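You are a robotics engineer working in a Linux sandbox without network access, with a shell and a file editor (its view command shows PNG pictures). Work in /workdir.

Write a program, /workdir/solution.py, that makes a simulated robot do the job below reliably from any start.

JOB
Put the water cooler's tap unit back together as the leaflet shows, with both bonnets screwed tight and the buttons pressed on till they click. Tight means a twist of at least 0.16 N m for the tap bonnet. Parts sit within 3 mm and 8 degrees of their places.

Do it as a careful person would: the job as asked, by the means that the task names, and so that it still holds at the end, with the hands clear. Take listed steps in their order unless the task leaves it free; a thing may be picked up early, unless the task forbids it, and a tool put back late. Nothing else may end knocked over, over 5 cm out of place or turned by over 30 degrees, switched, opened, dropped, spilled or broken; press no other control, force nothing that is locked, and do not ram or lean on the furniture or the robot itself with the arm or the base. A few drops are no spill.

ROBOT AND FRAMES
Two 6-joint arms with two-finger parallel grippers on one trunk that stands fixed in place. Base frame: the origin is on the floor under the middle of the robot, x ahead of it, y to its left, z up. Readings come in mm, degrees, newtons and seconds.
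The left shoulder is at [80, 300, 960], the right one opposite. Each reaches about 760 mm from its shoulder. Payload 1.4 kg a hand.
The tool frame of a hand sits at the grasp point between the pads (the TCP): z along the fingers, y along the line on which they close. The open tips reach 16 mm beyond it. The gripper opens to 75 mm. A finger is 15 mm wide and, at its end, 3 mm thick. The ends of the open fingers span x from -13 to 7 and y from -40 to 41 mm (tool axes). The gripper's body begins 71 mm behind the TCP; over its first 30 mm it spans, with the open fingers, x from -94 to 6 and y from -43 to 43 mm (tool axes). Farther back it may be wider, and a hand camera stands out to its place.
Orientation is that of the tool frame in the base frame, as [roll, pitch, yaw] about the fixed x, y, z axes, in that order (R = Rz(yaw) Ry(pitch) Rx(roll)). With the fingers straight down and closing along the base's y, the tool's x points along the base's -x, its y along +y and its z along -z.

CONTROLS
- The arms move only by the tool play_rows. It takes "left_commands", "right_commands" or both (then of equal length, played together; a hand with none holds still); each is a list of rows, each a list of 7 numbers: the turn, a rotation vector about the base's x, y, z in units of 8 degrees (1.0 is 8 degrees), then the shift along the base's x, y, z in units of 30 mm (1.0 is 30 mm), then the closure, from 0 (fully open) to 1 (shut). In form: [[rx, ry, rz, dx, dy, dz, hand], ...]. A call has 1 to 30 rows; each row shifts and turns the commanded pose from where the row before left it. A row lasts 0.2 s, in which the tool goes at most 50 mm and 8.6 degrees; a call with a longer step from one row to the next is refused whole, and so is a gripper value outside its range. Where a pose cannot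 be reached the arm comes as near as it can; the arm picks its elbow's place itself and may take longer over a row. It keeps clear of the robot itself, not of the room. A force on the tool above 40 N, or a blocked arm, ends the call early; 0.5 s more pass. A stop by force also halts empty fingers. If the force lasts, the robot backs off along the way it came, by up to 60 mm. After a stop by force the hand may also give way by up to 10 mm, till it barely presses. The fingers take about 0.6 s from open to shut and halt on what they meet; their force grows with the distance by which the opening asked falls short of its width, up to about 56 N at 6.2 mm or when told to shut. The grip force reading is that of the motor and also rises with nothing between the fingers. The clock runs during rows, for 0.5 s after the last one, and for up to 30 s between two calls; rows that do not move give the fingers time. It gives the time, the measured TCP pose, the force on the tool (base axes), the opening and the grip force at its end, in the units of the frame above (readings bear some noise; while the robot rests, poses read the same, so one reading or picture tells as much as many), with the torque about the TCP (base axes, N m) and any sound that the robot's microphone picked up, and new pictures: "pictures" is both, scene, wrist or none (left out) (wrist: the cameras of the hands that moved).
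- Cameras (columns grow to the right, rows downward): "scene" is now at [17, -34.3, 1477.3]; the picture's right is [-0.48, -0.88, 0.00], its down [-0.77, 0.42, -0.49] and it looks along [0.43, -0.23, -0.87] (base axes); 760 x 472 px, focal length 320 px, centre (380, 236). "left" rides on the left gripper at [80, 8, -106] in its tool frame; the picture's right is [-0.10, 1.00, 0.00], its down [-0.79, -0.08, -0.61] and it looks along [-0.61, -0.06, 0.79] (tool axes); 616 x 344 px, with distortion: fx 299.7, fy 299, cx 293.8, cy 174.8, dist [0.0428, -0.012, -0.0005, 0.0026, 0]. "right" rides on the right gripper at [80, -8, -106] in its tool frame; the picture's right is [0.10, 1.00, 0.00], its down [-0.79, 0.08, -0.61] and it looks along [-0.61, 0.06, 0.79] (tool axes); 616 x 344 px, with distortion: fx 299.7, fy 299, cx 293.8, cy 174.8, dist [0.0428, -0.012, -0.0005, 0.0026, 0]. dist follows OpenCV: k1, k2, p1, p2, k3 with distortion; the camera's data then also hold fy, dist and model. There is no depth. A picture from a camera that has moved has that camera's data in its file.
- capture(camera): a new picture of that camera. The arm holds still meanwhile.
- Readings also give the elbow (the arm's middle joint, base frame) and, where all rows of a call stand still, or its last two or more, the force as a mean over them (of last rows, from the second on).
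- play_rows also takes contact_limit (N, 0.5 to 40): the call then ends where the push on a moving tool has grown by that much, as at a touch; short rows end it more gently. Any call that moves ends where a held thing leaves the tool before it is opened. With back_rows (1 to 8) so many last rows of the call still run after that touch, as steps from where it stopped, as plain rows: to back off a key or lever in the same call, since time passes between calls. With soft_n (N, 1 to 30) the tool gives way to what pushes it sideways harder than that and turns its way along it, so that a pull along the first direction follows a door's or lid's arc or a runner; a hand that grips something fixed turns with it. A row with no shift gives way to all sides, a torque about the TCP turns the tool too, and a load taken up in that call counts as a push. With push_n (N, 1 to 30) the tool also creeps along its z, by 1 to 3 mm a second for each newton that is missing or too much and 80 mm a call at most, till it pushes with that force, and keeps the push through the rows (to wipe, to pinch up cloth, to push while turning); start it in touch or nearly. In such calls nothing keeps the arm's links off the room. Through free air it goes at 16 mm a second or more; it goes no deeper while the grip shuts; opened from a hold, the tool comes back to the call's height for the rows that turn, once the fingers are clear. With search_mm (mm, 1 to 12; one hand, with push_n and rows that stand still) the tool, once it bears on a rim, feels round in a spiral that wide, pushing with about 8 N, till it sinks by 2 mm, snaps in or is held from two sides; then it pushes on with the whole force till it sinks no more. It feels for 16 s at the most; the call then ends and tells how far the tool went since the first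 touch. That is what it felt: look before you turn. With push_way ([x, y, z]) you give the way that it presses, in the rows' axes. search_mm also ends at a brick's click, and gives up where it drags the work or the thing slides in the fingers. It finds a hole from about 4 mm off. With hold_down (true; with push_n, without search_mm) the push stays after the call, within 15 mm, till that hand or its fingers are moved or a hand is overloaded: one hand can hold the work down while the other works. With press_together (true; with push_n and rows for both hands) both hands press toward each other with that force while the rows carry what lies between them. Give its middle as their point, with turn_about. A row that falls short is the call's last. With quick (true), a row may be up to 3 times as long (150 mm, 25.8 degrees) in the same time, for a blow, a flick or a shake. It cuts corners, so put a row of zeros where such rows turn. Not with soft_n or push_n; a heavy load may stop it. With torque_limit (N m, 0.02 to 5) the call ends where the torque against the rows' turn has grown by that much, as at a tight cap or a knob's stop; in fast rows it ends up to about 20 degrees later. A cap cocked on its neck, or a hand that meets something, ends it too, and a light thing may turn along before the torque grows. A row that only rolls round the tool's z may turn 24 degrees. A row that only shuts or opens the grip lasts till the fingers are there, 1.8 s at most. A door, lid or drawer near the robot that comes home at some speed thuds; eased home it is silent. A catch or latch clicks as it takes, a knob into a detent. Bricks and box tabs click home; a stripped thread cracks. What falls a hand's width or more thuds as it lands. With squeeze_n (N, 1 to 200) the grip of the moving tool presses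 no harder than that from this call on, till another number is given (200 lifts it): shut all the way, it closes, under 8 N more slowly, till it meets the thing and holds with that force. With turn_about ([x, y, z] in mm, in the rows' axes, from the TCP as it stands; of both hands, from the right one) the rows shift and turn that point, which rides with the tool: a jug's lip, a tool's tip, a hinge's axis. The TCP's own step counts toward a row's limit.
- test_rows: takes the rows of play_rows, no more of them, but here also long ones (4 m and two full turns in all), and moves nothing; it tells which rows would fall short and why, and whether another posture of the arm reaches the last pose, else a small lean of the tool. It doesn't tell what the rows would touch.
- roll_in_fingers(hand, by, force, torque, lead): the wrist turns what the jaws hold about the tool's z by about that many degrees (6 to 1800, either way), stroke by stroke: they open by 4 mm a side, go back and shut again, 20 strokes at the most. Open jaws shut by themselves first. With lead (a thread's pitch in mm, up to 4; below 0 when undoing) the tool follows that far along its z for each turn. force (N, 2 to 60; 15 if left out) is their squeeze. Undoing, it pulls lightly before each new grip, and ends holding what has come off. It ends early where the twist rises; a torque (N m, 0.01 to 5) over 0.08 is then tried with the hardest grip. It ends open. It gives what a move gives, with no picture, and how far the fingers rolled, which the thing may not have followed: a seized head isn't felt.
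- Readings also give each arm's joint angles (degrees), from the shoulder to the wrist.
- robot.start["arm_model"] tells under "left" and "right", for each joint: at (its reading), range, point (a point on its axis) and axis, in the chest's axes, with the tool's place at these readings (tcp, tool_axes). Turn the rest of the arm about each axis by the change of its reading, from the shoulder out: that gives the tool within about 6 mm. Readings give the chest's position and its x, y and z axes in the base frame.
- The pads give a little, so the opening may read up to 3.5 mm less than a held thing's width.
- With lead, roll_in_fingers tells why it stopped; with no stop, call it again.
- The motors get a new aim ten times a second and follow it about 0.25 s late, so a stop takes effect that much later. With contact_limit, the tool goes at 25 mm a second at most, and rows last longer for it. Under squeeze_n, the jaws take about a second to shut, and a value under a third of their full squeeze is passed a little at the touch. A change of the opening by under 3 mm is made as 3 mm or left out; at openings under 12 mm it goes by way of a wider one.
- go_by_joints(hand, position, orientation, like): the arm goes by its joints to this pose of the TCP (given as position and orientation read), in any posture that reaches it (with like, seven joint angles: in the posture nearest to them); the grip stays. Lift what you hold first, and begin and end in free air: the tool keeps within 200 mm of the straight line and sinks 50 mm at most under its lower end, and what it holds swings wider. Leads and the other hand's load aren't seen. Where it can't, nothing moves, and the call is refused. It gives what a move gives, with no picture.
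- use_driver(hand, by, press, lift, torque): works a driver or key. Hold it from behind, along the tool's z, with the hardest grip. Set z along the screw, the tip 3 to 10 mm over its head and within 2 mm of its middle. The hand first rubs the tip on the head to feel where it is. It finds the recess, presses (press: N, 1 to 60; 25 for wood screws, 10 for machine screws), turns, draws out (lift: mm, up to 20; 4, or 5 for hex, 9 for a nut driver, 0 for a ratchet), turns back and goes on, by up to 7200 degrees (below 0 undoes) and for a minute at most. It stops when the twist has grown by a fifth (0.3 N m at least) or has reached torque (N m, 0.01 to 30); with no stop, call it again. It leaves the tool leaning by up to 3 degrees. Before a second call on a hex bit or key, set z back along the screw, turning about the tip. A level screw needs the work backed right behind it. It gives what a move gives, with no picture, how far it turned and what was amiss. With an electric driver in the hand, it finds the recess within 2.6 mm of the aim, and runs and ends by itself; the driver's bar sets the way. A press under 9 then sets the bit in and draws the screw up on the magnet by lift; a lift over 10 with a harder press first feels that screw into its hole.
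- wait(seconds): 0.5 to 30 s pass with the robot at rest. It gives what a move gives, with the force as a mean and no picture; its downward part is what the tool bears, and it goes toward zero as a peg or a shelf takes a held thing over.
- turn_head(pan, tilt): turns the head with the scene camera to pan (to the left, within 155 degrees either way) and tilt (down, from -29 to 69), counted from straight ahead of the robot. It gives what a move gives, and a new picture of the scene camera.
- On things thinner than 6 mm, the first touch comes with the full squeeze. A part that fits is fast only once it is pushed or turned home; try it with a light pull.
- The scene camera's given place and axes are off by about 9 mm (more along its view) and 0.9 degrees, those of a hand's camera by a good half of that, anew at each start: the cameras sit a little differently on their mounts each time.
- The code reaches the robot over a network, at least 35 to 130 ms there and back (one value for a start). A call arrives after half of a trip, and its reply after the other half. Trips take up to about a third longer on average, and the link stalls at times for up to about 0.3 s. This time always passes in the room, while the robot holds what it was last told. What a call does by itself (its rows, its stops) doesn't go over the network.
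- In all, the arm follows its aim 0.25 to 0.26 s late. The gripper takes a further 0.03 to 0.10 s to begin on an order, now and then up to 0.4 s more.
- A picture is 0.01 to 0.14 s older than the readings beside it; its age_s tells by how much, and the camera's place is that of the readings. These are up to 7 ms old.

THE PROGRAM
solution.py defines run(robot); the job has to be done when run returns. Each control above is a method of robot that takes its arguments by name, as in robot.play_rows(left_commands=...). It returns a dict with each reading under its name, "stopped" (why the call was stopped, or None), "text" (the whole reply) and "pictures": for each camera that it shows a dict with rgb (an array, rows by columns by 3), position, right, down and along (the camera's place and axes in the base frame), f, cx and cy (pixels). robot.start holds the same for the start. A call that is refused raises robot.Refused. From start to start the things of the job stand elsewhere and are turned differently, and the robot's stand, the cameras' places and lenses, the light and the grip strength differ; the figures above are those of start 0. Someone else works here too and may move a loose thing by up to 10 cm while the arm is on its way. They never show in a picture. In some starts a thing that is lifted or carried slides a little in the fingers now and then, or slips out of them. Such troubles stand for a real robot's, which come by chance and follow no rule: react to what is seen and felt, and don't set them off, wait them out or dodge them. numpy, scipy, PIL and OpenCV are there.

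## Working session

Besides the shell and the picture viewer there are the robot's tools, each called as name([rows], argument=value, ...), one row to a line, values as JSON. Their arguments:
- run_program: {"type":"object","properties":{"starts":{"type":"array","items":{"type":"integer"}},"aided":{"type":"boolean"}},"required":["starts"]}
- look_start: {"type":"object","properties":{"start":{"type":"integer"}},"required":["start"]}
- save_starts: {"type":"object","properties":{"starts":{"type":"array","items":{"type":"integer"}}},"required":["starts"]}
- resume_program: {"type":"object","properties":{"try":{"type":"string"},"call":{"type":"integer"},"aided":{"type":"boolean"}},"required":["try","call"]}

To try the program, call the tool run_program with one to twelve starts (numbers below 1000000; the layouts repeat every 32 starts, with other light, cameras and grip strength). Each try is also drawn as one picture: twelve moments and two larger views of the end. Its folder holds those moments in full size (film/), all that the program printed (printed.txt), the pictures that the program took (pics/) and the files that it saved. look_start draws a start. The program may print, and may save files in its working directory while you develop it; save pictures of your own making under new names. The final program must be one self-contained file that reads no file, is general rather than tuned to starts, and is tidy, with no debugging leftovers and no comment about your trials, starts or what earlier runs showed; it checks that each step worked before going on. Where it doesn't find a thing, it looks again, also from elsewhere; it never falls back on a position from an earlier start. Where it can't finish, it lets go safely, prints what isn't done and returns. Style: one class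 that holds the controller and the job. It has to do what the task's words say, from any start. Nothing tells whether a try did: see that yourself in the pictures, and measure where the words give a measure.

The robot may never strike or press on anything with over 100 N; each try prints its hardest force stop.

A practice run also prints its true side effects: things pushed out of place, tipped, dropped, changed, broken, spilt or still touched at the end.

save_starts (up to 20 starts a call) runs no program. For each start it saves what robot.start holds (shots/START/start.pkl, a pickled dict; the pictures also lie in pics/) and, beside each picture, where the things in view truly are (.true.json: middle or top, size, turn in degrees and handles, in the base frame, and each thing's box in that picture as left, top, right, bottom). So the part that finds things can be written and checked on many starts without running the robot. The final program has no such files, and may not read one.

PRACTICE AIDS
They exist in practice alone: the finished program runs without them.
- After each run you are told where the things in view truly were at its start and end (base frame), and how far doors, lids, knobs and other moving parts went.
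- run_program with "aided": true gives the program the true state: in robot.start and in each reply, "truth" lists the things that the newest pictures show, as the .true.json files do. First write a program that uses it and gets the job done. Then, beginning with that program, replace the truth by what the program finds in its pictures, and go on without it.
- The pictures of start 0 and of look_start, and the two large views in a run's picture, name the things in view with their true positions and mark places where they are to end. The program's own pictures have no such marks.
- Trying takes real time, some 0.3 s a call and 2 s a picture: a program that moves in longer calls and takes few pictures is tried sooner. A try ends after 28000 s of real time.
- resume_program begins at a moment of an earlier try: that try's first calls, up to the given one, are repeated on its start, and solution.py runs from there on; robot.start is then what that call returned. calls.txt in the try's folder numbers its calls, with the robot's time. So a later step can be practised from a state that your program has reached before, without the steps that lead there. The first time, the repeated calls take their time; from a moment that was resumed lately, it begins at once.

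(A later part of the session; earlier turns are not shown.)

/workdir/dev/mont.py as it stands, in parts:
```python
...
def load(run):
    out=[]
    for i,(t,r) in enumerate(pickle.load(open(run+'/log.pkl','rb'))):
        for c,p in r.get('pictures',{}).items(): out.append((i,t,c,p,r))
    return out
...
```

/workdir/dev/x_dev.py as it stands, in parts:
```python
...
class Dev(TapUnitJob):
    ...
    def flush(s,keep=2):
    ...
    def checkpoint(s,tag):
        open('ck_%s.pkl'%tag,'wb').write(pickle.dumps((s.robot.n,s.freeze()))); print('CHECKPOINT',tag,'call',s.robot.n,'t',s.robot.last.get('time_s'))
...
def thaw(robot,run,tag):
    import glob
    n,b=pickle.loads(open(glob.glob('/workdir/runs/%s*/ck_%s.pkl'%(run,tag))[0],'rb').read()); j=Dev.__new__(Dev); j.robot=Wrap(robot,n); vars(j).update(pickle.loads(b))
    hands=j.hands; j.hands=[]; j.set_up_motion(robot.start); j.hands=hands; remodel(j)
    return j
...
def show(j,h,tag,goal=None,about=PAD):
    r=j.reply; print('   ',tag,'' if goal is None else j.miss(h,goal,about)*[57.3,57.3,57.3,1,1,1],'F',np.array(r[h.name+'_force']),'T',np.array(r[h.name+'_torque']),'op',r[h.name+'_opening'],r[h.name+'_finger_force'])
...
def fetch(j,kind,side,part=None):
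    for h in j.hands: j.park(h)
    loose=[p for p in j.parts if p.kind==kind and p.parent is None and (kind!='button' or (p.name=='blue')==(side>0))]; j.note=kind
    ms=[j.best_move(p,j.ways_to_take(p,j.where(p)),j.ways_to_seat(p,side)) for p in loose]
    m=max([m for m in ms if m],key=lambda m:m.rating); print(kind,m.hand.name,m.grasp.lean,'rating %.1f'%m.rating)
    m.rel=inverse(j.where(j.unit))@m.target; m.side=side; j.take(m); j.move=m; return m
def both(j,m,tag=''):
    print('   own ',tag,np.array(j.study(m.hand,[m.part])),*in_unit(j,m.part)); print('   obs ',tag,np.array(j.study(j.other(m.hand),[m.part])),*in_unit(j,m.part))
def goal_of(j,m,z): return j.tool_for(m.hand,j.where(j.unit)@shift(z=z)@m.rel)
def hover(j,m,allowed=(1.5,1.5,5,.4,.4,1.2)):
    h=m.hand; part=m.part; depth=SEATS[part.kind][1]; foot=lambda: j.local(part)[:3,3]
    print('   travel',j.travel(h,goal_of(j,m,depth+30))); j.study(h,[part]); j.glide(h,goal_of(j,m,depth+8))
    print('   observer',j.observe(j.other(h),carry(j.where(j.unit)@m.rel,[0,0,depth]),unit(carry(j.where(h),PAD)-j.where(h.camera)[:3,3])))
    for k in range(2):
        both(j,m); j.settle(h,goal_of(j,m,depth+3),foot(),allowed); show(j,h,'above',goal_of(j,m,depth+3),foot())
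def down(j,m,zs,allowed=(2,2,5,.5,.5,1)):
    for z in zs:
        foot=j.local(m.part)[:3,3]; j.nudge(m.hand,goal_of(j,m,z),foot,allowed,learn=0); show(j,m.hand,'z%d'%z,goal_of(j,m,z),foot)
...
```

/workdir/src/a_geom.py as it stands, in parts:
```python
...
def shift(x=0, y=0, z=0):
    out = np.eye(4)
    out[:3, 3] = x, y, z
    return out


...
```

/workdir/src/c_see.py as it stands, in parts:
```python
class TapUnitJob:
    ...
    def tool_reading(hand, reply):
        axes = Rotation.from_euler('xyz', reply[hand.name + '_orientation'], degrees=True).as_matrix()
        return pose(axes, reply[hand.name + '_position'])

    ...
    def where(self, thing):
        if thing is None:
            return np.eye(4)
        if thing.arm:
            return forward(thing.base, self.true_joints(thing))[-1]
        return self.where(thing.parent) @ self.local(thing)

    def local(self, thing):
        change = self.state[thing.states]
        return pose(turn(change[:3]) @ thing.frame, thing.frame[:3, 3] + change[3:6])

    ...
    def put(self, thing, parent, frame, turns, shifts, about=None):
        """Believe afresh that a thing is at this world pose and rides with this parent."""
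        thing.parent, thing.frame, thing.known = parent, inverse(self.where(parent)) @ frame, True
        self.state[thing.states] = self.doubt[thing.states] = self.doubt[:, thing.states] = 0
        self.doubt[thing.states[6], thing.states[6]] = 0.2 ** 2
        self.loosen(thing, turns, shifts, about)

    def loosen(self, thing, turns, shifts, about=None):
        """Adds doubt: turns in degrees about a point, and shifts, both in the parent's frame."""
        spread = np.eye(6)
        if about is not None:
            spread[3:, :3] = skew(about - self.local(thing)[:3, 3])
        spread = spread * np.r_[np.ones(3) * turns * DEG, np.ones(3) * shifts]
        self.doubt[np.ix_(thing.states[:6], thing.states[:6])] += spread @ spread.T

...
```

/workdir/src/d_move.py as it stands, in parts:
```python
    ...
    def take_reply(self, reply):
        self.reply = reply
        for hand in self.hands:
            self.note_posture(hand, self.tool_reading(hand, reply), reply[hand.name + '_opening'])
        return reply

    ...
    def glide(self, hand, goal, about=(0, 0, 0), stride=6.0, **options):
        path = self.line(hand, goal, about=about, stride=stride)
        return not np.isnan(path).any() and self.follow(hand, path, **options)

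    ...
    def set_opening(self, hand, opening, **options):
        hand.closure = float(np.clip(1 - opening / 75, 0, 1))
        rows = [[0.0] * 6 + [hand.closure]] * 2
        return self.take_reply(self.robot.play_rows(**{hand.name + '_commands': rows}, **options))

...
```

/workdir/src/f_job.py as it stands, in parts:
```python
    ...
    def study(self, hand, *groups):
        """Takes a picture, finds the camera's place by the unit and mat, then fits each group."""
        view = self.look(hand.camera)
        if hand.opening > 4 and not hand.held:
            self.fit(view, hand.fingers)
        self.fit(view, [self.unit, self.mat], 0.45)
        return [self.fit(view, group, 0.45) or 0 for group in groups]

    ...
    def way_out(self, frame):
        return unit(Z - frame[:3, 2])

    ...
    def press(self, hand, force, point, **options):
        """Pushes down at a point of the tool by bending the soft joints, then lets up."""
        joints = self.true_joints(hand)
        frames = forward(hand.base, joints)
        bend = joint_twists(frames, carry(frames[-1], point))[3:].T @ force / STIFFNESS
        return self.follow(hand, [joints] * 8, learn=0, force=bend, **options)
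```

```bash
cd /workdir; cat src/e_plan.py src/f_job.py; ls src; cat dev/x_dev.py dev/x_e1.py dev/build.py dev/lib.py dev/layouts.py dev/om.py
```

```text
    # ------------------------------------------------------------ choosing grasps

    def rate_pose(self, hand, frame, opening, obstacles):
        """How much room and reach a tool pose leaves; None where it has too little."""
        joints = self.reach(hand, frame)
        spare = -1 if joints is None else slack(joints - self.joint_error(hand)) / DEG
        if spare < 2:
            return None
        points = self.hand_points(opening)
        tips = points[:, 3] == 0
        body = self.clearance(hand, joints, points[~tips], obstacles, 14)
        tip = self.clearance(hand, joints, points[tips], obstacles, 4) if body > 1 else 0
        if tip < 0.5:
            return None
        return tip + 2 * np.sqrt(body) + 1.5 * np.sqrt(min(spare, 16)) - 1.5 * joints[4] ** 2 - 0.5 * joints[5] ** 2

    def best_spin(self, hand, part, frame, hold, opening, rise, obstacles):
        """Best of the equal poses of a part at a place, for a grasp: its rating and that pose."""
        spins = (0, 180) if part.model.radius > 50 else range(0, 360, 10)
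        best = None
        for spin in spins:
            spun = frame @ turn(Z * spin * DEG)
            rating = self.rate_pose(hand, spun @ hold, opening, obstacles)
            if rating is not None and (best is None or rating > best[0]):
                if self.rate_pose(hand, shift(z=rise) @ spun @ hold, opening, obstacles) is not None:
                    best = rating, spun
        return best

    def seat(self, kind, side):
        """A part's final pose in the unit's frame."""
        return shift(0, side * TAP_SPACING, SEATS[kind][0])

    def open_width(self, grasp, gap):
        return min(grasp.width + 2 * gap, 75)

    def ways_to_take(self, part, frame):
        """Rating and spun pose by hand and grasp, for a part that lies at frame."""
        ways = {}
        for hand in self.hands:
            obstacles = self.obstacles(hand, [part])
            for number, grasp in enumerate(GRASPS[part.kind]):
                best = self.best_spin(hand, part, frame, grasp.hold, self.open_width(grasp, 5), 15, obstacles)
                if best:
                    ways[hand.name, number] = best
        return ways

    def ways_to_seat(self, part, side):
        """The same for its seat. What goes under the taps may be brought with its far side raised."""
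        ways, home = {}, self.where(self.unit) @ self.seat(part.kind, side)
        edge, rise = part.model.corners[:, 0].max(), SEATS[part.kind][1] + 5
        for hand in self.hands:
            obstacles = self.obstacles(hand, [part])
            for tilt in (0, 6, 12, 18, 25) if part.kind in TRAY_KINDS else (0,):
                frame = home @ shift(-edge) @ turn(-Y * tilt * DEG) @ shift(edge)
                for number, grasp in enumerate(GRASPS[part.kind]):
                    best = self.best_spin(hand, part, frame, grasp.hold, self.open_width(grasp, 3), rise, obstacles)
                    if best and best[0] - tilt / 4 > ways.get((hand.name, number), (-99,))[0]:
                        ways[hand.name, number] = best[0] - tilt / 4, best[1]
        return ways

    def best_move(self, part, sources, targets):
        """The carry that suits both ends best, or None."""
        moves = []
        for name, number in sources.keys() & targets.keys():
            (first, source), (last, target) = sources[name, number], targets[name, number]
            grasp = GRASPS[part.kind][number]
            moves.append(SimpleNamespace(
                part=part, hand=self.hands[HANDS.index(name)], grasp=grasp, target=target,
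                spin=inverse(self.where(part)) @ source,
                rating=min(first, last) + 0.2 * (first + last) + grasp.merit))
        return max(moves, key=lambda move: move.rating, default=None)

    # ------------------------------------------------------------ looking

    def park(self, hand):
        frame = pose(tool_axes(hand.side * 40 * DEG, 10 * DEG), [280, hand.side * 480, 1040])
        return np.abs(self.miss(hand, frame, PAD)[3:]).max() < 25 or self.travel(hand, frame)

    def assembly(self):
        return [self.unit] + [part for part in self.parts if part.parent is self.unit]

    def study(self, hand, *groups):
        """Takes a picture, finds the camera's place by the unit and mat, then fits each group."""
        view = self.look(hand.camera)
        if hand.opening > 4 and not hand.held:
            self.fit(view, hand.fingers)
        self.fit(view, [self.unit, self.mat], 0.45)
        return [self.fit(view, group, 0.45) or 0 for group in groups]

    def observe(self, hand, target, across):
        """Brings a hand's camera to where it sees the target, as squarely to across as it can."""
        obstacles, points, options = self.obstacles(hand), self.hand_points(hand.opening), []
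        for distance in (220, 290, 370):
            for frame, joints, ray in self.viewpoints(hand, target, distance, range(0, 61, 12), range(-60, 61, 15)):
                if slack(joints - self.joint_error(hand)) > 3 * DEG:
                    options.append(((1 - (ray @ across) ** 2) * np.hypot(*ray[:2]) ** 0.5 / distance ** 0.7, frame, joints))
        for _, frame, joints in sorted(options, key=lambda option: -option[0]):
            eye = (frame @ self.local(hand.camera))[:3, 3]
            sight = np.linspace(eye, target, 60)[:-8]
            if (distances(obstacles, sight).min() > 4 and self.clearance(hand, joints, points, obstacles) > 30
                    and self.travel(hand, frame)):
                return True
        return False

    # ------------------------------------------------------------ handling

    def way_out(self, frame):
        return unit(Z - frame[:3, 2])

    def take(self, move):
        """Picks up a part. Returns whether the hand holds it as planned."""
        hand, part, grasp = move.hand, move.part, move.grasp

        def goal(distance):
            frame = self.where(part) @ move.spin @ grasp.hold
            return shift(*distance * self.way_out(frame)) @ frame

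        self.set_opening(hand, min(grasp.width + 30, 75))
        if not self.travel(hand, goal(75)):
            return False
        self.loosen(part, 0, (2, 2, 0))
        print('   seen', self.study(hand, [part]))
        self.glide(hand, goal(30))
        print('   seen', self.study(hand, [part]))
        self.set_opening(hand, self.open_width(grasp, 5))
        self.glide(hand, goal(8))
        print('   seen', self.study(hand, [part]))
        self.settle(hand, goal(0), PAD, (1.5, 1.5, 1.5, 0.8, 0.8, 0.8), 5)
        print('   miss', self.miss(hand, goal(0), PAD) * [57, 57, 57, 1, 1, 1])
        self.set_opening(hand, 0, squeeze_n=SQUEEZE[part.kind])
        self.set_opening(hand, 0)
        print('   grip', hand.opening, self.reply[hand.name + '_finger_force'])
        off = inverse(self.where(hand)) @ goal(0)
        settled = pose(turn(Y * rotation_vector(off)[1]), carry(off, PAD) * [1, 0, 1]) @ shift(*-PAD)
        self.put(part, hand, self.where(hand) @ settled @ inverse(grasp.hold), (0.7, 1.5, 0.7), (0.6, 0.25, 0.6), PAD)
        hand.held = part
        self.glide(hand, shift(z=45) @ self.where(hand))
        print('   held', self.study(hand, [part]), hand.opening, rotation_vector(self.local(part) @ grasp.hold) / DEG, carry(self.local(part) @ grasp.hold, PAD) - PAD)
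        return True

    def tool_for(self, hand, frame):
        return frame @ inverse(self.local(hand.held))

    def press(self, hand, force, point, **options):
        """Pushes down at a point of the tool by bending the soft joints, then lets up."""
        joints = self.true_joints(hand)
        frames = forward(hand.base, joints)
        bend = joint_twists(frames, carry(frames[-1], point))[3:].T @ force / STIFFNESS
        return self.follow(hand, [joints] * 8, learn=0, force=bend, **options)
a_geom.py
b_models.py
b_models_dev.py
c_see.py
d_move.py
e_plan.py
f_job.py
import pickle,time,os,sys,traceback
np.set_printoptions(precision=2,suppress=True,linewidth=200,legacy='1.25')
NAMES={'drip pan':'pan','drip float':'float','drip grille':'grille','tap seal':'seal','tap plunger':'plunger','tap spring':'spring','tap bonnet':'bonnet','blue tap button':'blue','grey tap button':'grey','cooler tap unit':'unit'}
class Wrap:
    def __init__(s,robot,n=0): s.r=robot; s.start=robot.start; s.Refused=robot.Refused; s.n=n; s.truth=list(robot.start.get('truth',[])); s.log=[]; s.last=robot.start
    def __getattr__(s,k):
        f=getattr(s.r,k)
        def g(**a):
            r=f(**a); s.n+=1
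            if r.get('truth') and r.get('pictures'): s.truth=r['truth']
            if 'time_s' in r: s.last=r
            s.log.append((s.n,k,{q:v for q,v in a.items() if 'commands' not in q},{q:v for q,v in r.items() if q not in('pictures','arm_model')}))
            odd=[l for l in r.get('text','').split('\n') if l and not l.startswith(('left','right','time_s','chest','head pan','taken','truth','stops so far'))]
            if odd and k!='capture': print('      #%d'%s.n,' | '.join(odd)[:300])
            return r
        return g
class Dev(TapUnitJob):
    fits=None; shots=None; note=''
    def open_view(s,name,picture):
        v=super().open_view(name,picture); v.fits=[]; v.n=s.robot.n if hasattr(s,'robot') else 0; v.note=s.note
        if s.shots is None: s.shots=[]
        s.flush(); s.shots.append(v)
        if KEEP: pickle.dump(dict(name=name,picture=picture,job=s.freeze(),truth=s.robot.truth,note=s.note),open('v%04d.pkl'%v.n,'wb'))
        return v
    def flush(s,keep=2):
        if not keep: pickle.dump(s.robot.log,open('log.pkl','wb'))
        while s.shots and len(s.shots)>keep:
            v=s.shots.pop(0); g=235/max(60,np.percentile(v.rgb,99))
            im=cv2.resize(np.clip(v.rgb*float(g),0,255).astype(np.uint8),None,fx=2,fy=2,interpolation=cv2.INTER_CUBIC)
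            for pixels,normals,offsets,left,strength,ok in v.fits:
                for p,n,o,l,st in zip(pixels,normals,offsets,left,strength):
                    c=(0,255,0) if abs(l)<.8 and st>1.6 else (255,0,255) if st>1.6 else (255,160,0)
                    u=((p+n*(o-l)+.5)*2-.5); cv2.circle(im,tuple((u*8).astype(int).tolist()),7,c,-1,cv2.LINE_AA,3)
            if v.camera.name!='scene': im=np.ascontiguousarray(im[::-1,::-1])
            cv2.putText(im,'%d %s %s %s'%(v.n,v.camera.name,v.note,' '.join(f[-1] for f in v.fits))[:110],(6,24),0,.7,(255,255,0),2)
            cv2.imwrite('o%04d.jpg'%v.n,im[...,::-1],[1,88])
    def report_fit(s,view,group,pixels,normals,offsets,left,strength,support):
        view.fits.append((pixels,normals,offsets,left,strength,'%s:%.2f'%(group[0].name[:4],support)))
    def freeze(s):
        return pickle.dumps({k:v for k,v in vars(s).items() if k not in('robot','shots','reply','skins')})
    def checkpoint(s,tag):
        open('ck_%s.pkl'%tag,'wb').write(pickle.dumps((s.robot.n,s.freeze()))); print('CHECKPOINT',tag,'call',s.robot.n,'t',s.robot.last.get('time_s'))
    def sd(s,thing,rel=None,at=(0,0,0)):
        J=s.twists(thing)-s.twists(rel); p=carry(s.where(thing),at); J=np.vstack([J[:3]/DEG,J[3:]-skew(p)@J[:3]]); return np.sqrt(np.diag(J@s.doubt@J.T).clip(0))
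def truth_frame(t):
    k=NAMES[t['name']]; c=np.array(t['centre'],float); yaw=t.get('yaw',0)*DEG
    if k=='unit': return shift(c[0]-16.5,c[1],740)
    if k=='bonnet' and abs(t.get('tilt',0))>45: return shift(*c)@turn(Z*yaw)@turn(-Y*np.pi/2)@shift(z=-23)
    return shift(c[0],c[1],t['foot_top_z'][0])@turn(Z*(yaw+np.pi/2)*(k in('pan','grille')))
KEEP=False
def remodel(j):
    for t in j.things:
        if t.name=='body': t.model=STALK if t.model.corners[:,0].max()>50 else PALM
        elif t.name=='unit': t.model=UNIT
        elif hasattr(t,'kind'): t.model=SHAPES[t.kind]
def thaw(robot,run,tag):
    import glob
    n,b=pickle.loads(open(glob.glob('/workdir/runs/%s*/ck_%s.pkl'%(run,tag))[0],'rb').read()); j=Dev.__new__(Dev); j.robot=Wrap(robot,n); vars(j).update(pickle.loads(b))
    hands=j.hands; j.hands=[]; j.set_up_motion(robot.start); j.hands=hands; remodel(j)
    return j
def aided_setup(robot):
    j=Dev(); j.robot=Wrap(robot); j.set_up_beliefs(robot.start); j.set_up_motion(robot.start); j.parts=[]
    T={t['name']:t for t in robot.start['truth']}; g=T['drip grille']['centre']; O=shift(g[0]+175-16.5,g[1]+105,740)
    j.unit=j.add_thing('unit',UNIT,None,O,[0,0,1*DEG,3,3,0,0]); j.mat=j.add_thing('mat',MAT,None,O,[0,0,.05*DEG,1,1,0,0])
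    for h in j.hands: j.park(h)
    r=j.robot.turn_head(pan=0,tilt=58); v=j.open_view('scene',r['pictures']['scene']); print('scene',j.fit(v,[j.unit,j.mat]))
    for t in j.robot.truth:
        k=NAMES.get(t['name'],'unit')
        if k=='unit': continue
        kind='button' if k in('blue','grey') else k
        p=j.add_thing(k,SHAPES[kind],None,truth_frame(t),[0,0,1*DEG*(k in('pan','grille','bonnet')),1,1,0,.2]); p.kind=kind; j.parts.append(p)
    for h in j.hands:
        for lean,sw,d in((0,0,380),(35,-20,330),(35,25,330),(55,0,230)):
            for f,q,ray in j.viewpoints(h,carry(O,[0,0,100]),d,[lean],[sw]):
                if j.clearance(h,q,j.hand_points(75),j.obstacles(h))>25 and j.travel(h,f): j.study(h,*[[p] for p in j.parts])
        j.park(h); print(h.name,'joint err',j.joint_error(h)/DEG,'mount',j.state[h.camera.states]*[57,57,57,1,1,1,100],'sd',j.sd(h,j.unit))
    print('unit',j.where(j.unit)[:3,3]-O[:3,3],[p.name for p in j.parts])
    return j
def show(j,h,tag,goal=None,about=PAD):
    r=j.reply; print('   ',tag,'' if goal is None else j.miss(h,goal,about)*[57.3,57.3,57.3,1,1,1],'F',np.array(r[h.name+'_force']),'T',np.array(r[h.name+'_torque']),'op',r[h.name+'_opening'],r[h.name+'_finger_force'])
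def in_unit(j,p):
    F=inverse(j.where(j.unit))@j.where(p); return 'in unit',F[:3,3],'axis',F[:2,2]/DEG,'yaw %.1f'%(azimuth(F[:3,0])/DEG),'sd',j.sd(p,j.unit)
def replay(run,n):
    import glob
    d=pickle.load(open(glob.glob('/workdir/runs/%s*/v%04d.pkl'%(run,n))[0],'rb')); j=Dev.__new__(Dev); vars(j).update(pickle.loads(d['job']))
    remodel(j)
    if d['name']!='scene': cam=j.hands[HANDS.index(d['name'])].camera
    else: cam=j.eye
    pic=d['picture']; v=SimpleNamespace(camera=cam,rgb=pic['rgb'],given=lens_of(pic),image=edge_image(pic['rgb']),maps={},fits=[])
    return j,v,d

def fetch(j,kind,side,part=None):
    for h in j.hands: j.park(h)
    loose=[p for p in j.parts if p.kind==kind and p.parent is None and (kind!='button' or (p.name=='blue')==(side>0))]; j.note=kind
    ms=[j.best_move(p,j.ways_to_take(p,j.where(p)),j.ways_to_seat(p,side)) for p in loose]
    m=max([m for m in ms if m],key=lambda m:m.rating); print(kind,m.hand.name,m.grasp.lean,'rating %.1f'%m.rating)
    m.rel=inverse(j.where(j.unit))@m.target; m.side=side; j.take(m); j.move=m; return m
def both(j,m,tag=''):
    print('   own ',tag,np.array(j.study(m.hand,[m.part])),*in_unit(j,m.part)); print('   obs ',tag,np.array(j.study(j.other(m.hand),[m.part])),*in_unit(j,m.part))
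def goal_of(j,m,z): return j.tool_for(m.hand,j.where(j.unit)@shift(z=z)@m.rel)
def hover(j,m,allowed=(1.5,1.5,5,.4,.4,1.2)):
    h=m.hand; part=m.part; depth=SEATS[part.kind][1]; foot=lambda: j.local(part)[:3,3]
    print('   travel',j.travel(h,goal_of(j,m,depth+30))); j.study(h,[part]); j.glide(h,goal_of(j,m,depth+8))
    print('   observer',j.observe(j.other(h),carry(j.where(j.unit)@m.rel,[0,0,depth]),unit(carry(j.where(h),PAD)-j.where(h.camera)[:3,3])))
    for k in range(2):
        both(j,m); j.settle(h,goal_of(j,m,depth+3),foot(),allowed); show(j,h,'above',goal_of(j,m,depth+3),foot())
def down(j,m,zs,allowed=(2,2,5,.5,.5,1)):
    for z in zs:
        foot=j.local(m.part)[:3,3]; j.nudge(m.hand,goal_of(j,m,z),foot,allowed,learn=0); show(j,m.hand,'z%d'%z,goal_of(j,m,z),foot)
def let_go(j,m,gap=5,dz=3):
    h=m.hand; part=m.part; before=j.where(h); spun=inverse(j.where(j.unit))@j.where(part)
    j.put(part,j.unit,j.where(j.unit)@j.seat(part.kind,m.side)@turn(Z*np.round(azimuth(spun[:3,0])/np.pi)*np.pi),(1.5,1.5,.5),(.5,.5,dz)); h.held=None
    j.set_opening(h,j.open_width(m.grasp,gap)); show(j,h,'opened',before)
    j.glide(h,shift(*45*j.way_out(j.where(h)))@j.where(h)); both(j,m,'done')
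def twist(j,m,angle,step=8,force=0,**o):
    h=m.hand; axis=j.where(j.unit)@j.seat('bonnet',m.side); start=j.where(h); n=int(abs(angle)/step+.99)
    path=[backward(h.base,axis@turn(Z*a*DEG)@inverse(axis)@start) for a in np.linspace(0,angle,n+1)[1:]]
    fr=forward(h.base,path[-1]); bend=joint_twists(fr,axis[:3,3])[3:].T@(-Z*force)/STIFFNESS
    return j.follow(h,path,learn=0,force=bend,**o)
KEEP=True
def run(robot):
    j=thaw(robot,'014','s12'); j.robot.n=376; j.take_reply({**j.robot.wait(seconds=.5)}); m=j.move; h=m.hand; part=m.part
    try:
        h.command=j.tool_reading(h,j.reply); j.set_opening(h,0); a0=None
        axis=shift(*carry(j.where(h),[0,0,7])); start=j.where(h); err=j.joint_error(h)
        for k in list(range(0,44,2))+list(range(40,20,-2)):
            q=backward(h.base,axis@turn(-Z*k*DEG)@inverse(axis)@start); bend=joint_twists(forward(h.base,q),axis[:3,3])[3:].T@(-Z*9)/STIFFNESS
            j.play(h,[q-err+h.sag+bend]*3); r=j.reply
            a=azimuth(j.where(h)[:3,2])/DEG; a0=a0 or a; F=np.array(r['right_mean force'] if 'right_mean force' in r else r['right_force']); T=np.array(r['right_torque'])
            print(k,'%.2f'%(a-a0),F,T,'axis %.2f'%(T[2]+np.cross(-7e-3*j.where(h)[:3,2],F)[2]),[t['yaw'] for t in j.robot.truth if 'unit' in t['name'] or 'bonnet' in t['name']] if k%8==0 else '')
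            if k%8==0: j.robot.capture(camera='scene'); print([(t['name'],t['yaw']) for t in j.robot.truth if 'tap unit'==t['name'][-8:] or 'bonnet' in t['name'] and t['centre'][2]>800])
    except Exception: traceback.print_exc(file=sys.stdout)
    j.flush(0)
import sys
names=['a_geom','b_models','c_see','d_move','e_find','e_plan','f_job']
import os
s=''.join(open(f'/workdir/src/{n}.py').read() for n in names if os.path.exists(f'/workdir/src/{n}.py'))
for t in sys.argv[1:]: s+='\n\n'+open(f'/workdir/dev/{t}.py').read()
open('/workdir/solution.py','w').write(s); compile(s,'solution.py','exec'); print(len(s.split('\n')),'lines')
import sys,pickle,time
sys.path.insert(0,'/workdir/dev')
from mont import load,mont,bright
import numpy as np
np.set_printoptions(precision=2,suppress=True,linewidth=220)
def source(*names): return ''.join(open('/workdir/src/'+n+'.py').read() for n in names)
def overlay(view,fits,sc=2,flip=True):
    import cv2
    im=cv2.resize(bright(view.rgb),None,fx=sc,fy=sc,interpolation=cv2.INTER_CUBIC)
    for pixels,normals,offsets,left,strength in fits:
        for p,n,o,l,s in zip(pixels,normals,offsets,left,strength):
            c=(0,255,0) if abs(l)<.8 and s>1.6 else (255,0,255) if s>1.6 else (255,160,0)
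            u=((p+n*(o-l)+.5)*sc-.5); cv2.circle(im,tuple((u*8).astype(int).tolist()),8 if sc<3 else 12,c,-1,cv2.LINE_AA,3)
    return np.ascontiguousarray(im[::-1,::-1]) if flip and view.camera.name!='scene' else im
def plot(Y,w=1500,h=300,labels=None,lim=None,grid=0.5):
    import cv2
    Y=np.array(Y,float); im=np.full((h,w,3),255,np.uint8); lo,hi=lim or (np.nanmin(Y),np.nanmax(Y))
    fy=lambda v:int(h-14-(v-lo)/(hi-lo+1e-9)*(h-24)); fx=lambda i:int(40+i*(w-50)/max(1,len(Y)-1))
    for g in np.arange(np.ceil(lo/grid)*grid,hi,grid): cv2.line(im,(40,fy(g)),(w,fy(g)),(210,210,210),1); cv2.putText(im,f'{g:.1f}',(2,fy(g)+4),0,.4,(0,0,0),1)
    C=[(255,0,0),(0,160,0),(0,0,255),(230,160,0),(200,0,200),(0,190,190),(0,0,0)]
    for k in range(Y.shape[1]):
        P=np.array([(fx(i),fy(v)) for i,v in enumerate(Y[:,k])]); cv2.polylines(im,[P],False,C[k%7],1,cv2.LINE_AA)
        for p in P: cv2.circle(im,tuple(p.tolist()),2,C[k%7],-1)
    for i,l in enumerate(labels or []): cv2.putText(im,l,(fx(i)-3,h-2),0,.4,(0,0,0),1)
    return im
def job_source(*extra):
    import os
    return source(*[n for n in ['a_geom','b_models','c_see','d_move','e_find','e_plan','f_job'] if os.path.exists(f'/workdir/src/{n}.py')])+'\n'+''.join(open('/workdir/dev/'+e+'.py').read() for e in ('x_dev',)+extra)
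def layout(n):
    """job with true beliefs for layout n"""
    st=pickle.load(open('/workdir/shots/%d/start.pkl'%n,'rb'))
    class R: start=st; Refused=Exception
    j=Dev(); j.robot=Wrap(R); j.set_up_beliefs(st); j.set_up_motion(st)
    blk=open('/workdir/all_starts.txt').read().split('== ')[n+1].split('\n')[1:]; T=[]
    for l in blk:
        if '[' not in l: continue
        name=l[:l.index('[')].strip(); import re; v=[float(x) for x in re.findall(r'-?\d+\.?\d*',l[l.index('['):])]
        if name in NAMES: T.append(dict(name=name,centre=v[:3],yaw=v[6],tilt=v[7],foot_top_z=v[8:10]))
    U=[t for t in T if t['name']=='cooler tap unit']; g=[t for t in T if t['name']=='drip grille']
    O=truth_frame(U[0]) if U else shift(g[0]['centre'][0]+158.5,g[0]['centre'][1]+105,740)
    j.unit=j.add_thing('unit',UNIT,None,O,[0]*7); j.mat=j.add_thing('mat',MAT,None,O,[0]*7); j.parts=[]
    for t in T:
        k=NAMES[t['name']]
        if k=='unit': continue
        kind='button' if k in('blue','grey') else k
        p=j.add_thing(k,SHAPES[kind],None,truth_frame(t),[0]*7); p.kind=kind; j.parts.append(p)
    for h in j.hands: j.note_posture(h,pose(tool_axes(h.side*40*DEG,10*DEG),[280,h.side*480,1040]),75)
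    return j
"""montage of overlay jpgs: om.py run 'n1,n2,...|a:b' cols scale [crop x0,y0,x1,y1]"""
import sys,glob,cv2,numpy as np
run=glob.glob('/workdir/runs/'+sys.argv[1]+'*')[0]; F=sorted(glob.glob(run+'/o*.jpg')); N=[int(f[-8:-4]) for f in F]
a=sys.argv[2]
if ':' in a: lo,hi=[int(v) for v in a.split(':')]; sel=[f for f,n in zip(F,N) if lo<=n<=hi]
else: sel=[F[N.index(int(v))] for v in a.split(',') if v]
cols=int(sys.argv[3]) if len(sys.argv)>3 else 3; sc=float(sys.argv[4]) if len(sys.argv)>4 else .4
ims=[]
for f in sel:
    im=cv2.imread(f)
    if len(sys.argv)>5:
        x0,y0,x1,y1=[int(v) for v in sys.argv[5].split(',')]; im=im[y0:y1,x0:x1].copy(); cv2.putText(im,f[-8:-4],(4,22),0,.7,(0,255,255),2)
    ims.append(cv2.resize(im,None,fx=sc,fy=sc,interpolation=cv2.INTER_AREA if sc<1 else cv2.INTER_CUBIC))
h=max(i.shape[0] for i in ims); w=max(i.shape[1] for i in ims); W=np.zeros((-(-len(ims)//cols)*h,cols*w,3),np.uint8)
for k,i in enumerate(ims): W[k//cols*h:k//cols*h+i.shape[0],k%cols*w:k%cols*w+i.shape[1]]=i
cv2.imwrite('/tmp/a.png',W); print(N if len(N)<60 else len(N),W.shape)
```

View /workdir/start0/pics/000_scene.png

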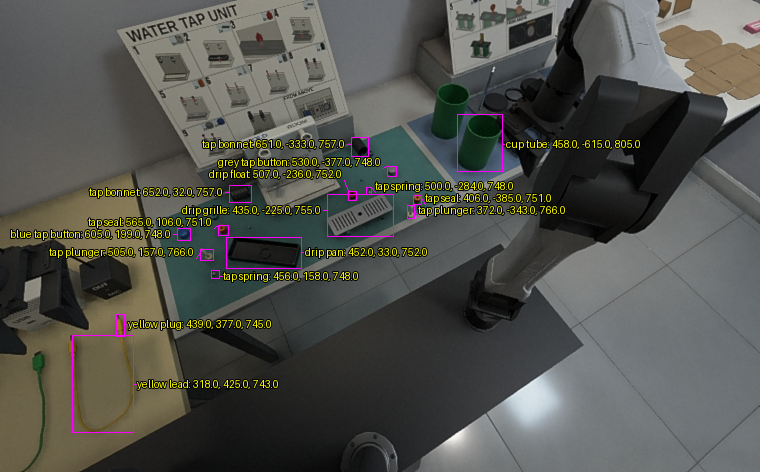

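```bash
cd /workdir; ls runs; tail -30 runs/014*/printed.txt | cut -c1-220; cat runs/014*/calls.txt | tail -8 | cut -c1-200; sed -n '/== 8/,/== 9/p' all_starts.txt
```

```text
002_start1
004_start1
005_start13
006_start13
007_start3
008_start3
008_start8
009_start8
010_start3
011_start8
012_start8
013_start8
014_start8
015_start8
016_start8
    turn  F [ 0.6 -1.   0.3] T [-0.12 -0.15  0.  ] op 33.5 56.5
9 [0.7789473684210526] in unit [ -0.08  51.74 170.11] axis [-0.1  -0.32] unit [491.44 -23.99] 1.1897124853911378
    ready [ 0.57 -0.65  0.44 -0.    0.96  2.23] F [ 1.1  0.1 -0.5] T [0.05 0.01 0.03] op 47.4 0.1
CHECKPOINT s9 call 338 t 563.4
    turn  F [ 4.2  4.  -0.4] T [-0.06  0.18  0.05] op 33.8 57.2
    turn  F [-0.4 -0.7  0.7] T [0.02 0.22 0.06] op 33.8 56.7
    turn  F [0.4 0.1 0.2] T [-0.01  0.1   0.04] op 33.8 56.0
    turn  F [ 0.8 -1.4  0.8] T [-0.08  0.26 -0.02] op 33.8 57.3
10 [0.8494623655913979] in unit [ -0.08  51.74 170.54] axis [-0.08 -0.35] unit [491.45 -24.11] 1.2381806974282303
    ready [-0.03  0.98  0.46 -0.5   0.36 -0.78] F [-0.4  1.1  0. ] T [0.04 0.01 0.04] op 48.0 0.0
CHECKPOINT s10 call 350 t 585.0
    turn  F [ 0.8  0.6 -1.2] T [ 0.03 -0.07  0.07] op 33.2 57.7
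    turn  F [ 0.3 -1.6  1.5] T [-0.14  0.14  0.07] op 33.2 57.7
    turn  F [ 1.2 -0.8 -0.2] T [-0.07  0.14  0.05] op 33.2 57.8
    turn  F [ 1.4 -0.5 -0.7] T [0.01 0.15 0.04] op 33.2 56.9
11 [0.8994708994708994] in unit [ -0.08  51.73 170.26] axis [-0.07 -0.33] unit [491.6  -24.21] 1.2756672971087477
    ready [ 0.31 -0.2  -0.51  0.83 -0.14  0.27] F [ 0.2 -0.4  0.1] T [-0.01  0.02  0.  ] op 48.0 0.0
CHECKPOINT s11 call 360 t 604.1
    turn  F [ 3.1  2.7 -1.5] T [ 0.08 -0.04  0.04] op 33.8 57.0
    turn  F [1.8 1.4 1.4] T [-0.16  0.13  0.04] op 33.8 56.5
    turn  F [ 2.4 -0.7  0.9] T [-0.12  0.14  0.05] op 33.8 56.9
    turn  F [ 1.6 -1.4  0.7] T [-0.04  0.04  0.05] op 33.8 56.5
12 [0.8333333333333334] in unit [ -0.08  51.74 169.92] axis [-0.06 -0.33] unit [491.55 -24.26] 1.2966176440454633
    ready [-0.45  0.26  0.37 -0.04  0.32 -0.97] F [ 0.4  0.5 -1. ] T [-0.01 -0.01  0.03] op 47.7 0.1
CHECKPOINT s12 call 370 t 623.3
    turn  F [ 1.7  1.9 -1.7] T [ 0.06 -0.03  0.01] op 33.5 56.6
    turn  F [2.  0.4 0.8] T [ 0.01 -0.02  0.09] op 33.5 56.5
      #374 stopped in row 10 (right hand): the torque grew by the amount asked; the commanded pose is now the measured one
    turn  F [-0.8 -0.4  0.9] T [-0.05 -0.01  0.04] op 33.2 57.1
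13 [0.7916666666666666] in unit [ -0.03  51.88 168.87] axis [-0.04 -0.28] unit [491.18 -24.61] 0.7714982727108525
369 622.3 s capture
370 623.3 s play_rows
371 624.4 s play_rows
372 628.2 s play_rows
373 630.7 s play_rows
374 635.1 s play_rows
375 636.2 s play_rows
376 636.4 s capture
== 8 [283.5, 174.2, 1025.9] [259.1, -87.4, 1025.8] [4.4, 60.1]
   blue tap button [501.0, 251.0, 748.0] [26.0, 26.0, 17.0] 72.0 0 [740.0, 757.0] {}
   cooler tap unit [510.0, -20.0, 829.0] [200.0, 130.0, 178.0] -90.0 0 [740.0, 918.0] {}
   drip float [402.0, -333.0, 752.0] [22.0, 22.0, 24.0] 91.0 0 [740.0, 764.0] {}
   drip grille [335.0, -125.0, 755.0] [170.0, 58.0, 9.0] -90.0 0 [750.0, 759.0] {}
   drip pan [301.0, 89.0, 752.0] [170.0, 58.0, 24.0] -91.0 0 [740.0, 764.0] {}
   grey tap button [408.0, -121.0, 748.0] [26.0, 26.0, 17.0] 159.0 0 [740.0, 757.0] {}
   tap bonnet [348.0, 306.0, 757.0] [35.0, 35.0, 46.0] -101.0 90 [740.0, 775.0] {}
   tap bonnet [480.0, -240.0, 757.0] [35.0, 35.0, 46.0] -137.0 90 [740.0, 775.0] {}
   tap plunger [389.0, 208.0, 766.0] [17.0, 17.0, 53.0] -66.0 0 [740.0, 793.0] {}
   tap plunger [397.0, -194.0, 766.0] [17.0, 17.0, 53.0] -122.0 0 [740.0, 793.0] {}
   tap seal [337.0, -266.0, 751.0] [18.0, 18.0, 22.0] -172.0 0 [740.0, 762.0] {}
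   tap seal [574.0, 257.0, 751.0] [18.0, 18.0, 22.0] -32.0 0 [740.0, 762.0] {}
   tap spring [399.0, 27.0, 748.0] [13.0, 13.0, 17.0] 65.0 0 [740.0, 757.0] {}
   tap spring [435.0, 110.0, 748.0] [13.0, 13.0, 17.0] 180.0 0 [740.0, 757.0] {}
   tap unit leaflet [690.0, -16.0, 973.0] [420.0, 193.0, 265.0] -90.0 0 [840.0, 1105.0] {}
== 9 [306.6, 298.5, 1024.9] [277.1, -183.6, 1025.1] [-12.0, 60.1]
```

```bash
cd /workdir; cat > dev/x_e1.py <<'EOF'
KEEP=True
def run(robot):
    j=thaw(robot,'014','s12'); j.robot.n=376; j.take_reply({**j.robot.wait(seconds=.5)}); m=j.move; h=m.hand; part=m.part
    try:
        h.command=j.tool_reading(h,j.reply); j.set_opening(h,55)
        if h.held: j.put(part,j.unit,j.where(j.unit)@shift(0,52.1,169),(.5,.5,.5),(.3,.3,1)); h.held=None
        else: j.put(part,j.unit,j.where(j.unit)@shift(0,52.1,169),(.5,.5,.5),(.3,.3,1))
        j.glide(h,shift(*60*j.way_out(j.where(h)))@j.where(h)); j.loosen(j.unit,(0,0,1),(1,1,0)); j.study(h,[part])
        m=fetch(j,'button',1); j.checkpoint('btook'); h=m.hand
        hover(j,m); j.checkpoint('babove')
        down(j,m,[11,8,6]); both(j,m)
        down(j,m,[4,2]); both(j,m)
        j.checkpoint('bon')
        for f in (6,10,14):
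            r=j.press(h,-Z*f,j.local(m.part)[:3,3]); show(j,h,'press %d'%f,goal_of(j,m,0),j.local(m.part)[:3,3]); print(j.sounds, j.reply['text'][-300:] if f==6 else ''); both(j,m)
        print(j.reply.keys())
    except Exception: traceback.print_exc(file=sys.stdout)
    j.flush(0)
EOF
python3 dev/build.py x_dev x_e1
```

```text
1227 lines
```

resume_program(try="014_start8", call=376, aided=true)

```text
start 8: the program ran to its end; ended at 710 s after 59 calls; force stops 0; side effects: ct blue is still touched; picture: runs/017_start8/film.png
truly, at the start (base frame, mm): tap seal middle [574.0, 257.0, 751.0], turned -32.0 degrees; tap plunger middle [389.0, 208.0, 766.0], turned -66.0 degrees; tap spring middle [399.0, 27.0, 748.0], turned 65.0 degrees; tap seal middle [337.0, -266.0, 751.0], turned -172.0 degrees; tap plunger middle [397.0, -194.0, 766.0], turned -122.0 degrees; tap spring middle [435.0, 110.0, 748.0], turned 180.0 degrees; drip pan middle [301.0, 89.0, 752.0], turned -91.0 degrees; drip float middle [402.0, -333.0, 752.0], turned 91.0 degrees; drip grille middle [335.0, -125.0, 755.0], turned -90.0 degrees; tap bonnet middle [348.0, 306.0, 757.0], turned -101.0 degrees; blue tap button middle [501.0, 251.0, 748.0], turned 72.0 degrees; tap bonnet middle [480.0, -240.0, 757.0], turned -137.0 degrees; grey tap button middle [408.0, -121.0, 748.0], turned 159.0 degrees; cooler tap unit middle [510.0, -20.0, 829.0], turned -90.0 degrees; yellow plug middle [339.0, 477.0, 745.0], turned -90.0 degrees; tap unit leaflet middle [690.0, -16.0, 973.0], turned -90.0 degrees
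truly, at the end (base frame, mm): tap plunger middle [494.0, 25.0, 943.0], turned -84.0 degrees; tap seal middle [337.0, -266.0, 751.0], turned -172.0 degrees; tap plunger middle [397.0, -194.0, 766.0], turned -122.0 degrees; drip pan middle [301.0, 89.0, 752.0], turned -91.0 degrees; drip float middle [402.0, -333.0, 752.0], turned 91.0 degrees; drip grille middle [335.0, -125.0, 755.0], turned -90.0 degrees; tap bonnet middle [348.0, 306.0, 757.0], turned -101.0 degrees; blue tap button middle [495.0, 25.0, 970.0], turned 34.0 degrees; tap bonnet middle [494.0, 25.0, 932.0], turned -106.0 degrees; grey tap button middle [408.0, -121.0, 748.0], turned 159.0 degrees; cooler tap unit middle [516.0, -24.0, 829.0], turned -83.0 degrees; tap unit leaflet middle [690.0, -16.0, 973.0], turned -90.0 degrees
 -0.86] F [ 1.  -1.1 -0.1] T [0.01 0.   0.03] op 24.8 57.3
   own   [0.76] in unit [  1.11  51.88 224.96] axis [ 0.83 -0.76] yaw -27.6 sd [0.33 0.35 0.7  0.42 0.33 0.26]
   obs   [0.9] in unit [  0.93  52.   225.03] axis [ 0.87 -0.79] yaw -27.6 sd [0.32 0.33 0.7  0.29 0.29 0.17]
    z4 [-0.41 -0.89 -2.91 -0.28  0.72 -2.3 ] F [ 0.4 -0.4 -0.3] T [ 0.05  0.03 -0.02] op 24.8 56.7
    z2 [-0.47 -0.29 -2.44 -1.52  1.18 -2.89] F [-0.7  0.6  2.3] T [0.   0.06 0.  ] op 24.8 57.3
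   own   [0.75] in unit [  2.51  49.74 223.46] axis [ 0.32 -0.42] yaw -27.6 sd [0.31 0.32 0.7  0.34 0.33 0.23]
   obs   [0.74] in unit [  2.26  49.9  223.53] axis [ 0.39 -0.49] yaw -27.6 sd [0.3  0.31 0.69 0.26 0.28 0.16]
CHECKPOINT bon call 426 t 701.7
    press 6 [-0.96 -1.06 -2.29  0.38  1.03 -3.15] F [-0.2 -0.8  4. ] T [-0.04 -0.05  0.  ] op 24.8 56.8
  angles: [27.3, 3.4, 0.0, 116.3, 2.8, 69.4, -12.1]
right_elbow: [92.1, -283.8, 1224.1]
left joints allow a turn about the tool's z of: [80.0, -110.0]
chest position: [-0.1, -0.0, 959.9]
chest axes: [[1.0, 0.0, 0.0001], [0.0, 1.0, 0.0], [-0.0001, 0.0, 1.0]]
head pan, tilt: [0.0, 57.9]
stops so far: 1
   own   [0.76] in unit [  1.4   50.33 222.54] axis [ 0.75 -0.8 ] yaw -27.6 sd [0.29 0.3  0.69 0.29 0.3  0.21]
   obs   [0.78] in unit [  1.06  50.64 222.82] axis [ 0.77 -0.8 ] yaw -27.6 sd [0.28 0.3  0.69 0.24 0.27 0.16]
      #430 heard: snap
    press 10 [-1.15 -1.33 -2.3   1.39  0.42 -2.09] F [ 1.1 -0.5  7.4] T [-0.06 -0.06 -0.02] op 24.8 57.2
 
   own   [0.98] in unit [  0.7   50.84 221.3 ] axis [ 1.16 -1.07] yaw -27.7 sd [0.27 0.29 0.69 0.26 0.24 0.2 ]
   obs   [0.81] in unit [  0.39  51.05 221.58] axis [ 1.18 -1.06] yaw -27.7 sd [0.27 0.28 0.69 0.21 0.22 0.16]
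    press 14 [-1.52 -1.62 -2.22  1.65  1.01 -0.82] F [-0.4 -0.2 13.3] T [-0.04 -0.07 -0.01] op 24.8 56.6
 
   own   [0.98] in unit [ -0.71  50.48 219.19] axis [ 1.7  -1.49] yaw -27.8 sd [0.28 0.3  0.69 0.51 0.52 0.57]
   obs   [0.78] in unit [  0.33  49.96 221.26] axis [ 1.33 -1.22] yaw -27.8 sd [0.27 0.28 0.69 0.37 0.45 0.25]
dict_keys(['stopped', 'text', 'time_s', 'left_position', 'left_orientation', 'left_force', 'left_torque', 'left_opening', 'left_finger_force', 'left_joint angles', 'left_elbow', 'right_position', 'right_orientation', 'right_force', 'right_torque', 'right_opening', 'right_finger_force', 'right_joint angles', 'right_elbow', "left joints allow a turn about the tool's z of", 'chest position', 'chest axes', 'head pan, tilt', 'stops so far', 'truth', 'pictures'])
```

```bash
cd /workdir; cat runs/017*/printed.txt | head -30 | cut -c1-200; python3 - <<'EOF'
import pickle,glob
for r in ('014','017'):
    L=pickle.load(open(glob.glob('/workdir/runs/%s*/log.pkl'%r)[0],'rb'))
    last=None
    for n,k,a,rep in L:
        u=[(t['centre'],t['yaw']) for t in rep.get('truth',[]) if t['name']=='cooler tap unit']
        b=[(t['name'],t['foot_top_z'],t['yaw']) for t in rep.get('truth',[]) if t['centre'][2]>900 and 'leaf' not in t['name']]
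        if k=='capture' and u and (u,b)!=last and (r=='014' and n>330 or r=='017' and n>420): print(r,n,u,b); last=(u,b)
        if 'heard' in rep['text']: print(n,[q for q in rep if 'heard' in q or 'sound' in q],rep.get('heard'))
EOF
```

```text
button left 42 rating 22.9
   seen [1.0]
   seen [0.90625]
   seen [0.8985507246376812]
   miss [-0.8  -0.4  -0.9  -0.67 -0.51 -0.7 ]
   grip 24.8 56.9
   held [0.9387755102040817] 24.8 [ 0.21 -0.83 -0.15] [ 1.55 -0.05  0.3 ]
CHECKPOINT btook call 399 t 674.2
   travel True
   observer True
   own   [1.] in unit [ -0.57  49.3  240.13] axis [0.16 0.01] yaw -30.2 sd [0.46 0.52 0.74 1.   0.92 0.91]
   obs   [0.87] in unit [ -3.84  51.75 240.98] axis [ 0.48 -0.44] yaw -30.0 sd [0.4  0.4  0.73 0.52 0.73 0.29]
    above [-0.16 -0.93 -3.19 -0.37  0.45  1.16] F [ 0.5 -0.8  0.8] T [0.02 0.02 0.03] op 24.8 57.3
   own   [1.] in unit [  1.48  50.73 231.88] axis [ 1.03 -0.13] yaw -27.0 sd [0.36 0.38 0.71 0.43 0.34 0.25]
   obs   [0.72] in unit [  1.14  50.83 231.83] axis [ 1.15 -0.25] yaw -26.9 sd [0.34 0.37 0.7  0.3  0.31 0.18]
    above [-0.83 -0.43 -2.17  0.52 -0.26  0.02] F [ 0.9 -0.8  0.1] T [ 0.03 -0.01 -0.01] op 24.8 56.9
CHECKPOINT babove call 417 t 697.2
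    z11 [-0.88 -0.51 -2.27 -0.15 -0.78 -2.47] F [-1.2  1.1 -0.3] T [ 0.01 -0.08  0.01] op 24.8 57.3
    z8 [-0.74 -1.15 -2.78  0.74 -0.26 -2.05] F [-0.3 -0.2  0.9] T [ 0.01  0.   -0.03] op 24.8 56.7
    z6 [-0.82 -0.87 -2.38  0.12  0.38 -0.86] F [ 1.  -1.1 -0.1] T [0.01 0.   0.03] op 24.8 57.3
   own   [0.76] in unit [  1.11  51.88 224.96] axis [ 0.83 -0.76] yaw -27.6 sd [0.33 0.35 0.7  0.42 0.33 0.26]
   obs   [0.9] in unit [  0.93  52.   225.03] axis [ 0.87 -0.79] yaw -27.6 sd [0.32 0.33 0.7  0.29 0.29 0.17]
    z4 [-0.41 -0.89 -2.91 -0.28  0.72 -2.3 ] F [ 0.4 -0.4 -0.3] T [ 0.05  0.03 -0.02] op 24.8 56.7
    z2 [-0.47 -0.29 -2.44 -1.52  1.18 -2.89] F [-0.7  0.6  2.3] T [0.   0.06 0.  ] op 24.8 57.3
   own   [0.75] in unit [  2.51  49.74 223.46] axis [ 0.32 -0.42] yaw -27.6 sd [0.31 0.32 0.7  0.34 0.33 0.23]
   obs   [0.74] in unit [  2.26  49.9  223.53] axis [ 0.39 -0.49] yaw -27.6 sd [0.3  0.31 0.69 0.26 0.28 0.16]
CHECKPOINT bon call 426 t 701.7
    press 6 [-0.96 -1.06 -2.29  0.38  1.03 -3.15] F [-0.2 -0.8  4. ] T [-0.04 -0.05  0.  ] op 24.8 56.8
  angles: [27.3, 3.4, 0.0, 116.3, 2.8, 69.4, -12.1]
right_elbow: [92.1, -283.8, 1224.1]
014 333 [([517.0, -24.0, 829.0], -83.0)] [('tap plunger', [917.0, 970.0], -84.0), ('tap bonnet', [911.0, 957.0], -178.0)]
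014 345 [([517.0, -24.0, 829.0], -83.0)] [('tap plunger', [917.0, 970.0], -84.0), ('tap bonnet', [910.0, 956.0], 104.0)]
014 357 [([517.0, -24.0, 829.0], -83.0)] [('tap plunger', [917.0, 970.0], -84.0), ('tap bonnet', [910.0, 956.0], 27.0)]
014 367 [([516.0, -24.0, 829.0], -83.0)] [('tap plunger', [917.0, 970.0], -84.0), ('tap bonnet', [909.0, 955.0], -52.0)]
014 376 [([516.0, -24.0, 829.0], -83.0)] [('tap plunger', [917.0, 970.0], -84.0), ('tap bonnet', [909.0, 955.0], -106.0)]
017 421 [([516.0, -24.0, 829.0], -83.0)] [('tap plunger', [917.0, 970.0], -84.0), ('blue tap button', [964.0, 982.0], 34.0), ('tap bonnet', [909.0, 955.0], -106.0)]
017 425 [([517.0, -24.0, 829.0], -83.0)] [('tap plunger', [917.0, 970.0], -84.0), ('blue tap button', [963.0, 980.0], 34.0), ('tap bonnet', [909.0, 955.0], -106.0)]
017 426 [([516.0, -24.0, 829.0], -83.0)] [('tap plunger', [917.0, 970.0], -84.0), ('blue tap button', [963.0, 980.0], 34.0), ('tap bonnet', [909.0, 955.0], -106.0)]
017 428 [([516.0, -24.0, 829.0], -83.0)] [('tap plunger', [917.0, 970.0], -84.0), ('blue tap button', [962.0, 980.0], 34.0), ('tap bonnet', [909.0, 955.0], -106.0)]
430 ['heard'] snap
017 431 [([516.0, -24.0, 829.0], -83.0)] [('tap plunger', [917.0, 970.0], -84.0), ('blue tap button', [961.0, 979.0], 34.0), ('tap bonnet', [909.0, 955.0], -106.0)]
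017 434 [([516.0, -24.0, 829.0], -83.0)] [('tap plunger', [916.0, 970.0], -84.0), ('blue tap button', [961.0, 979.0], 34.0), ('tap bonnet', [909.0, 955.0], -106.0)]
```

```bash
cd /workdir; rm -f /tmp/a.png; python3 dev/om.py 017 405:440 4 0.5 350,100,950,600
```

```text
[380, 385, 387, 390, 399, 402, 405, 406, 409, 410, 421, 422, 425, 426, 428, 429, 431, 432, 434, 435] (1000, 1200, 3)
```

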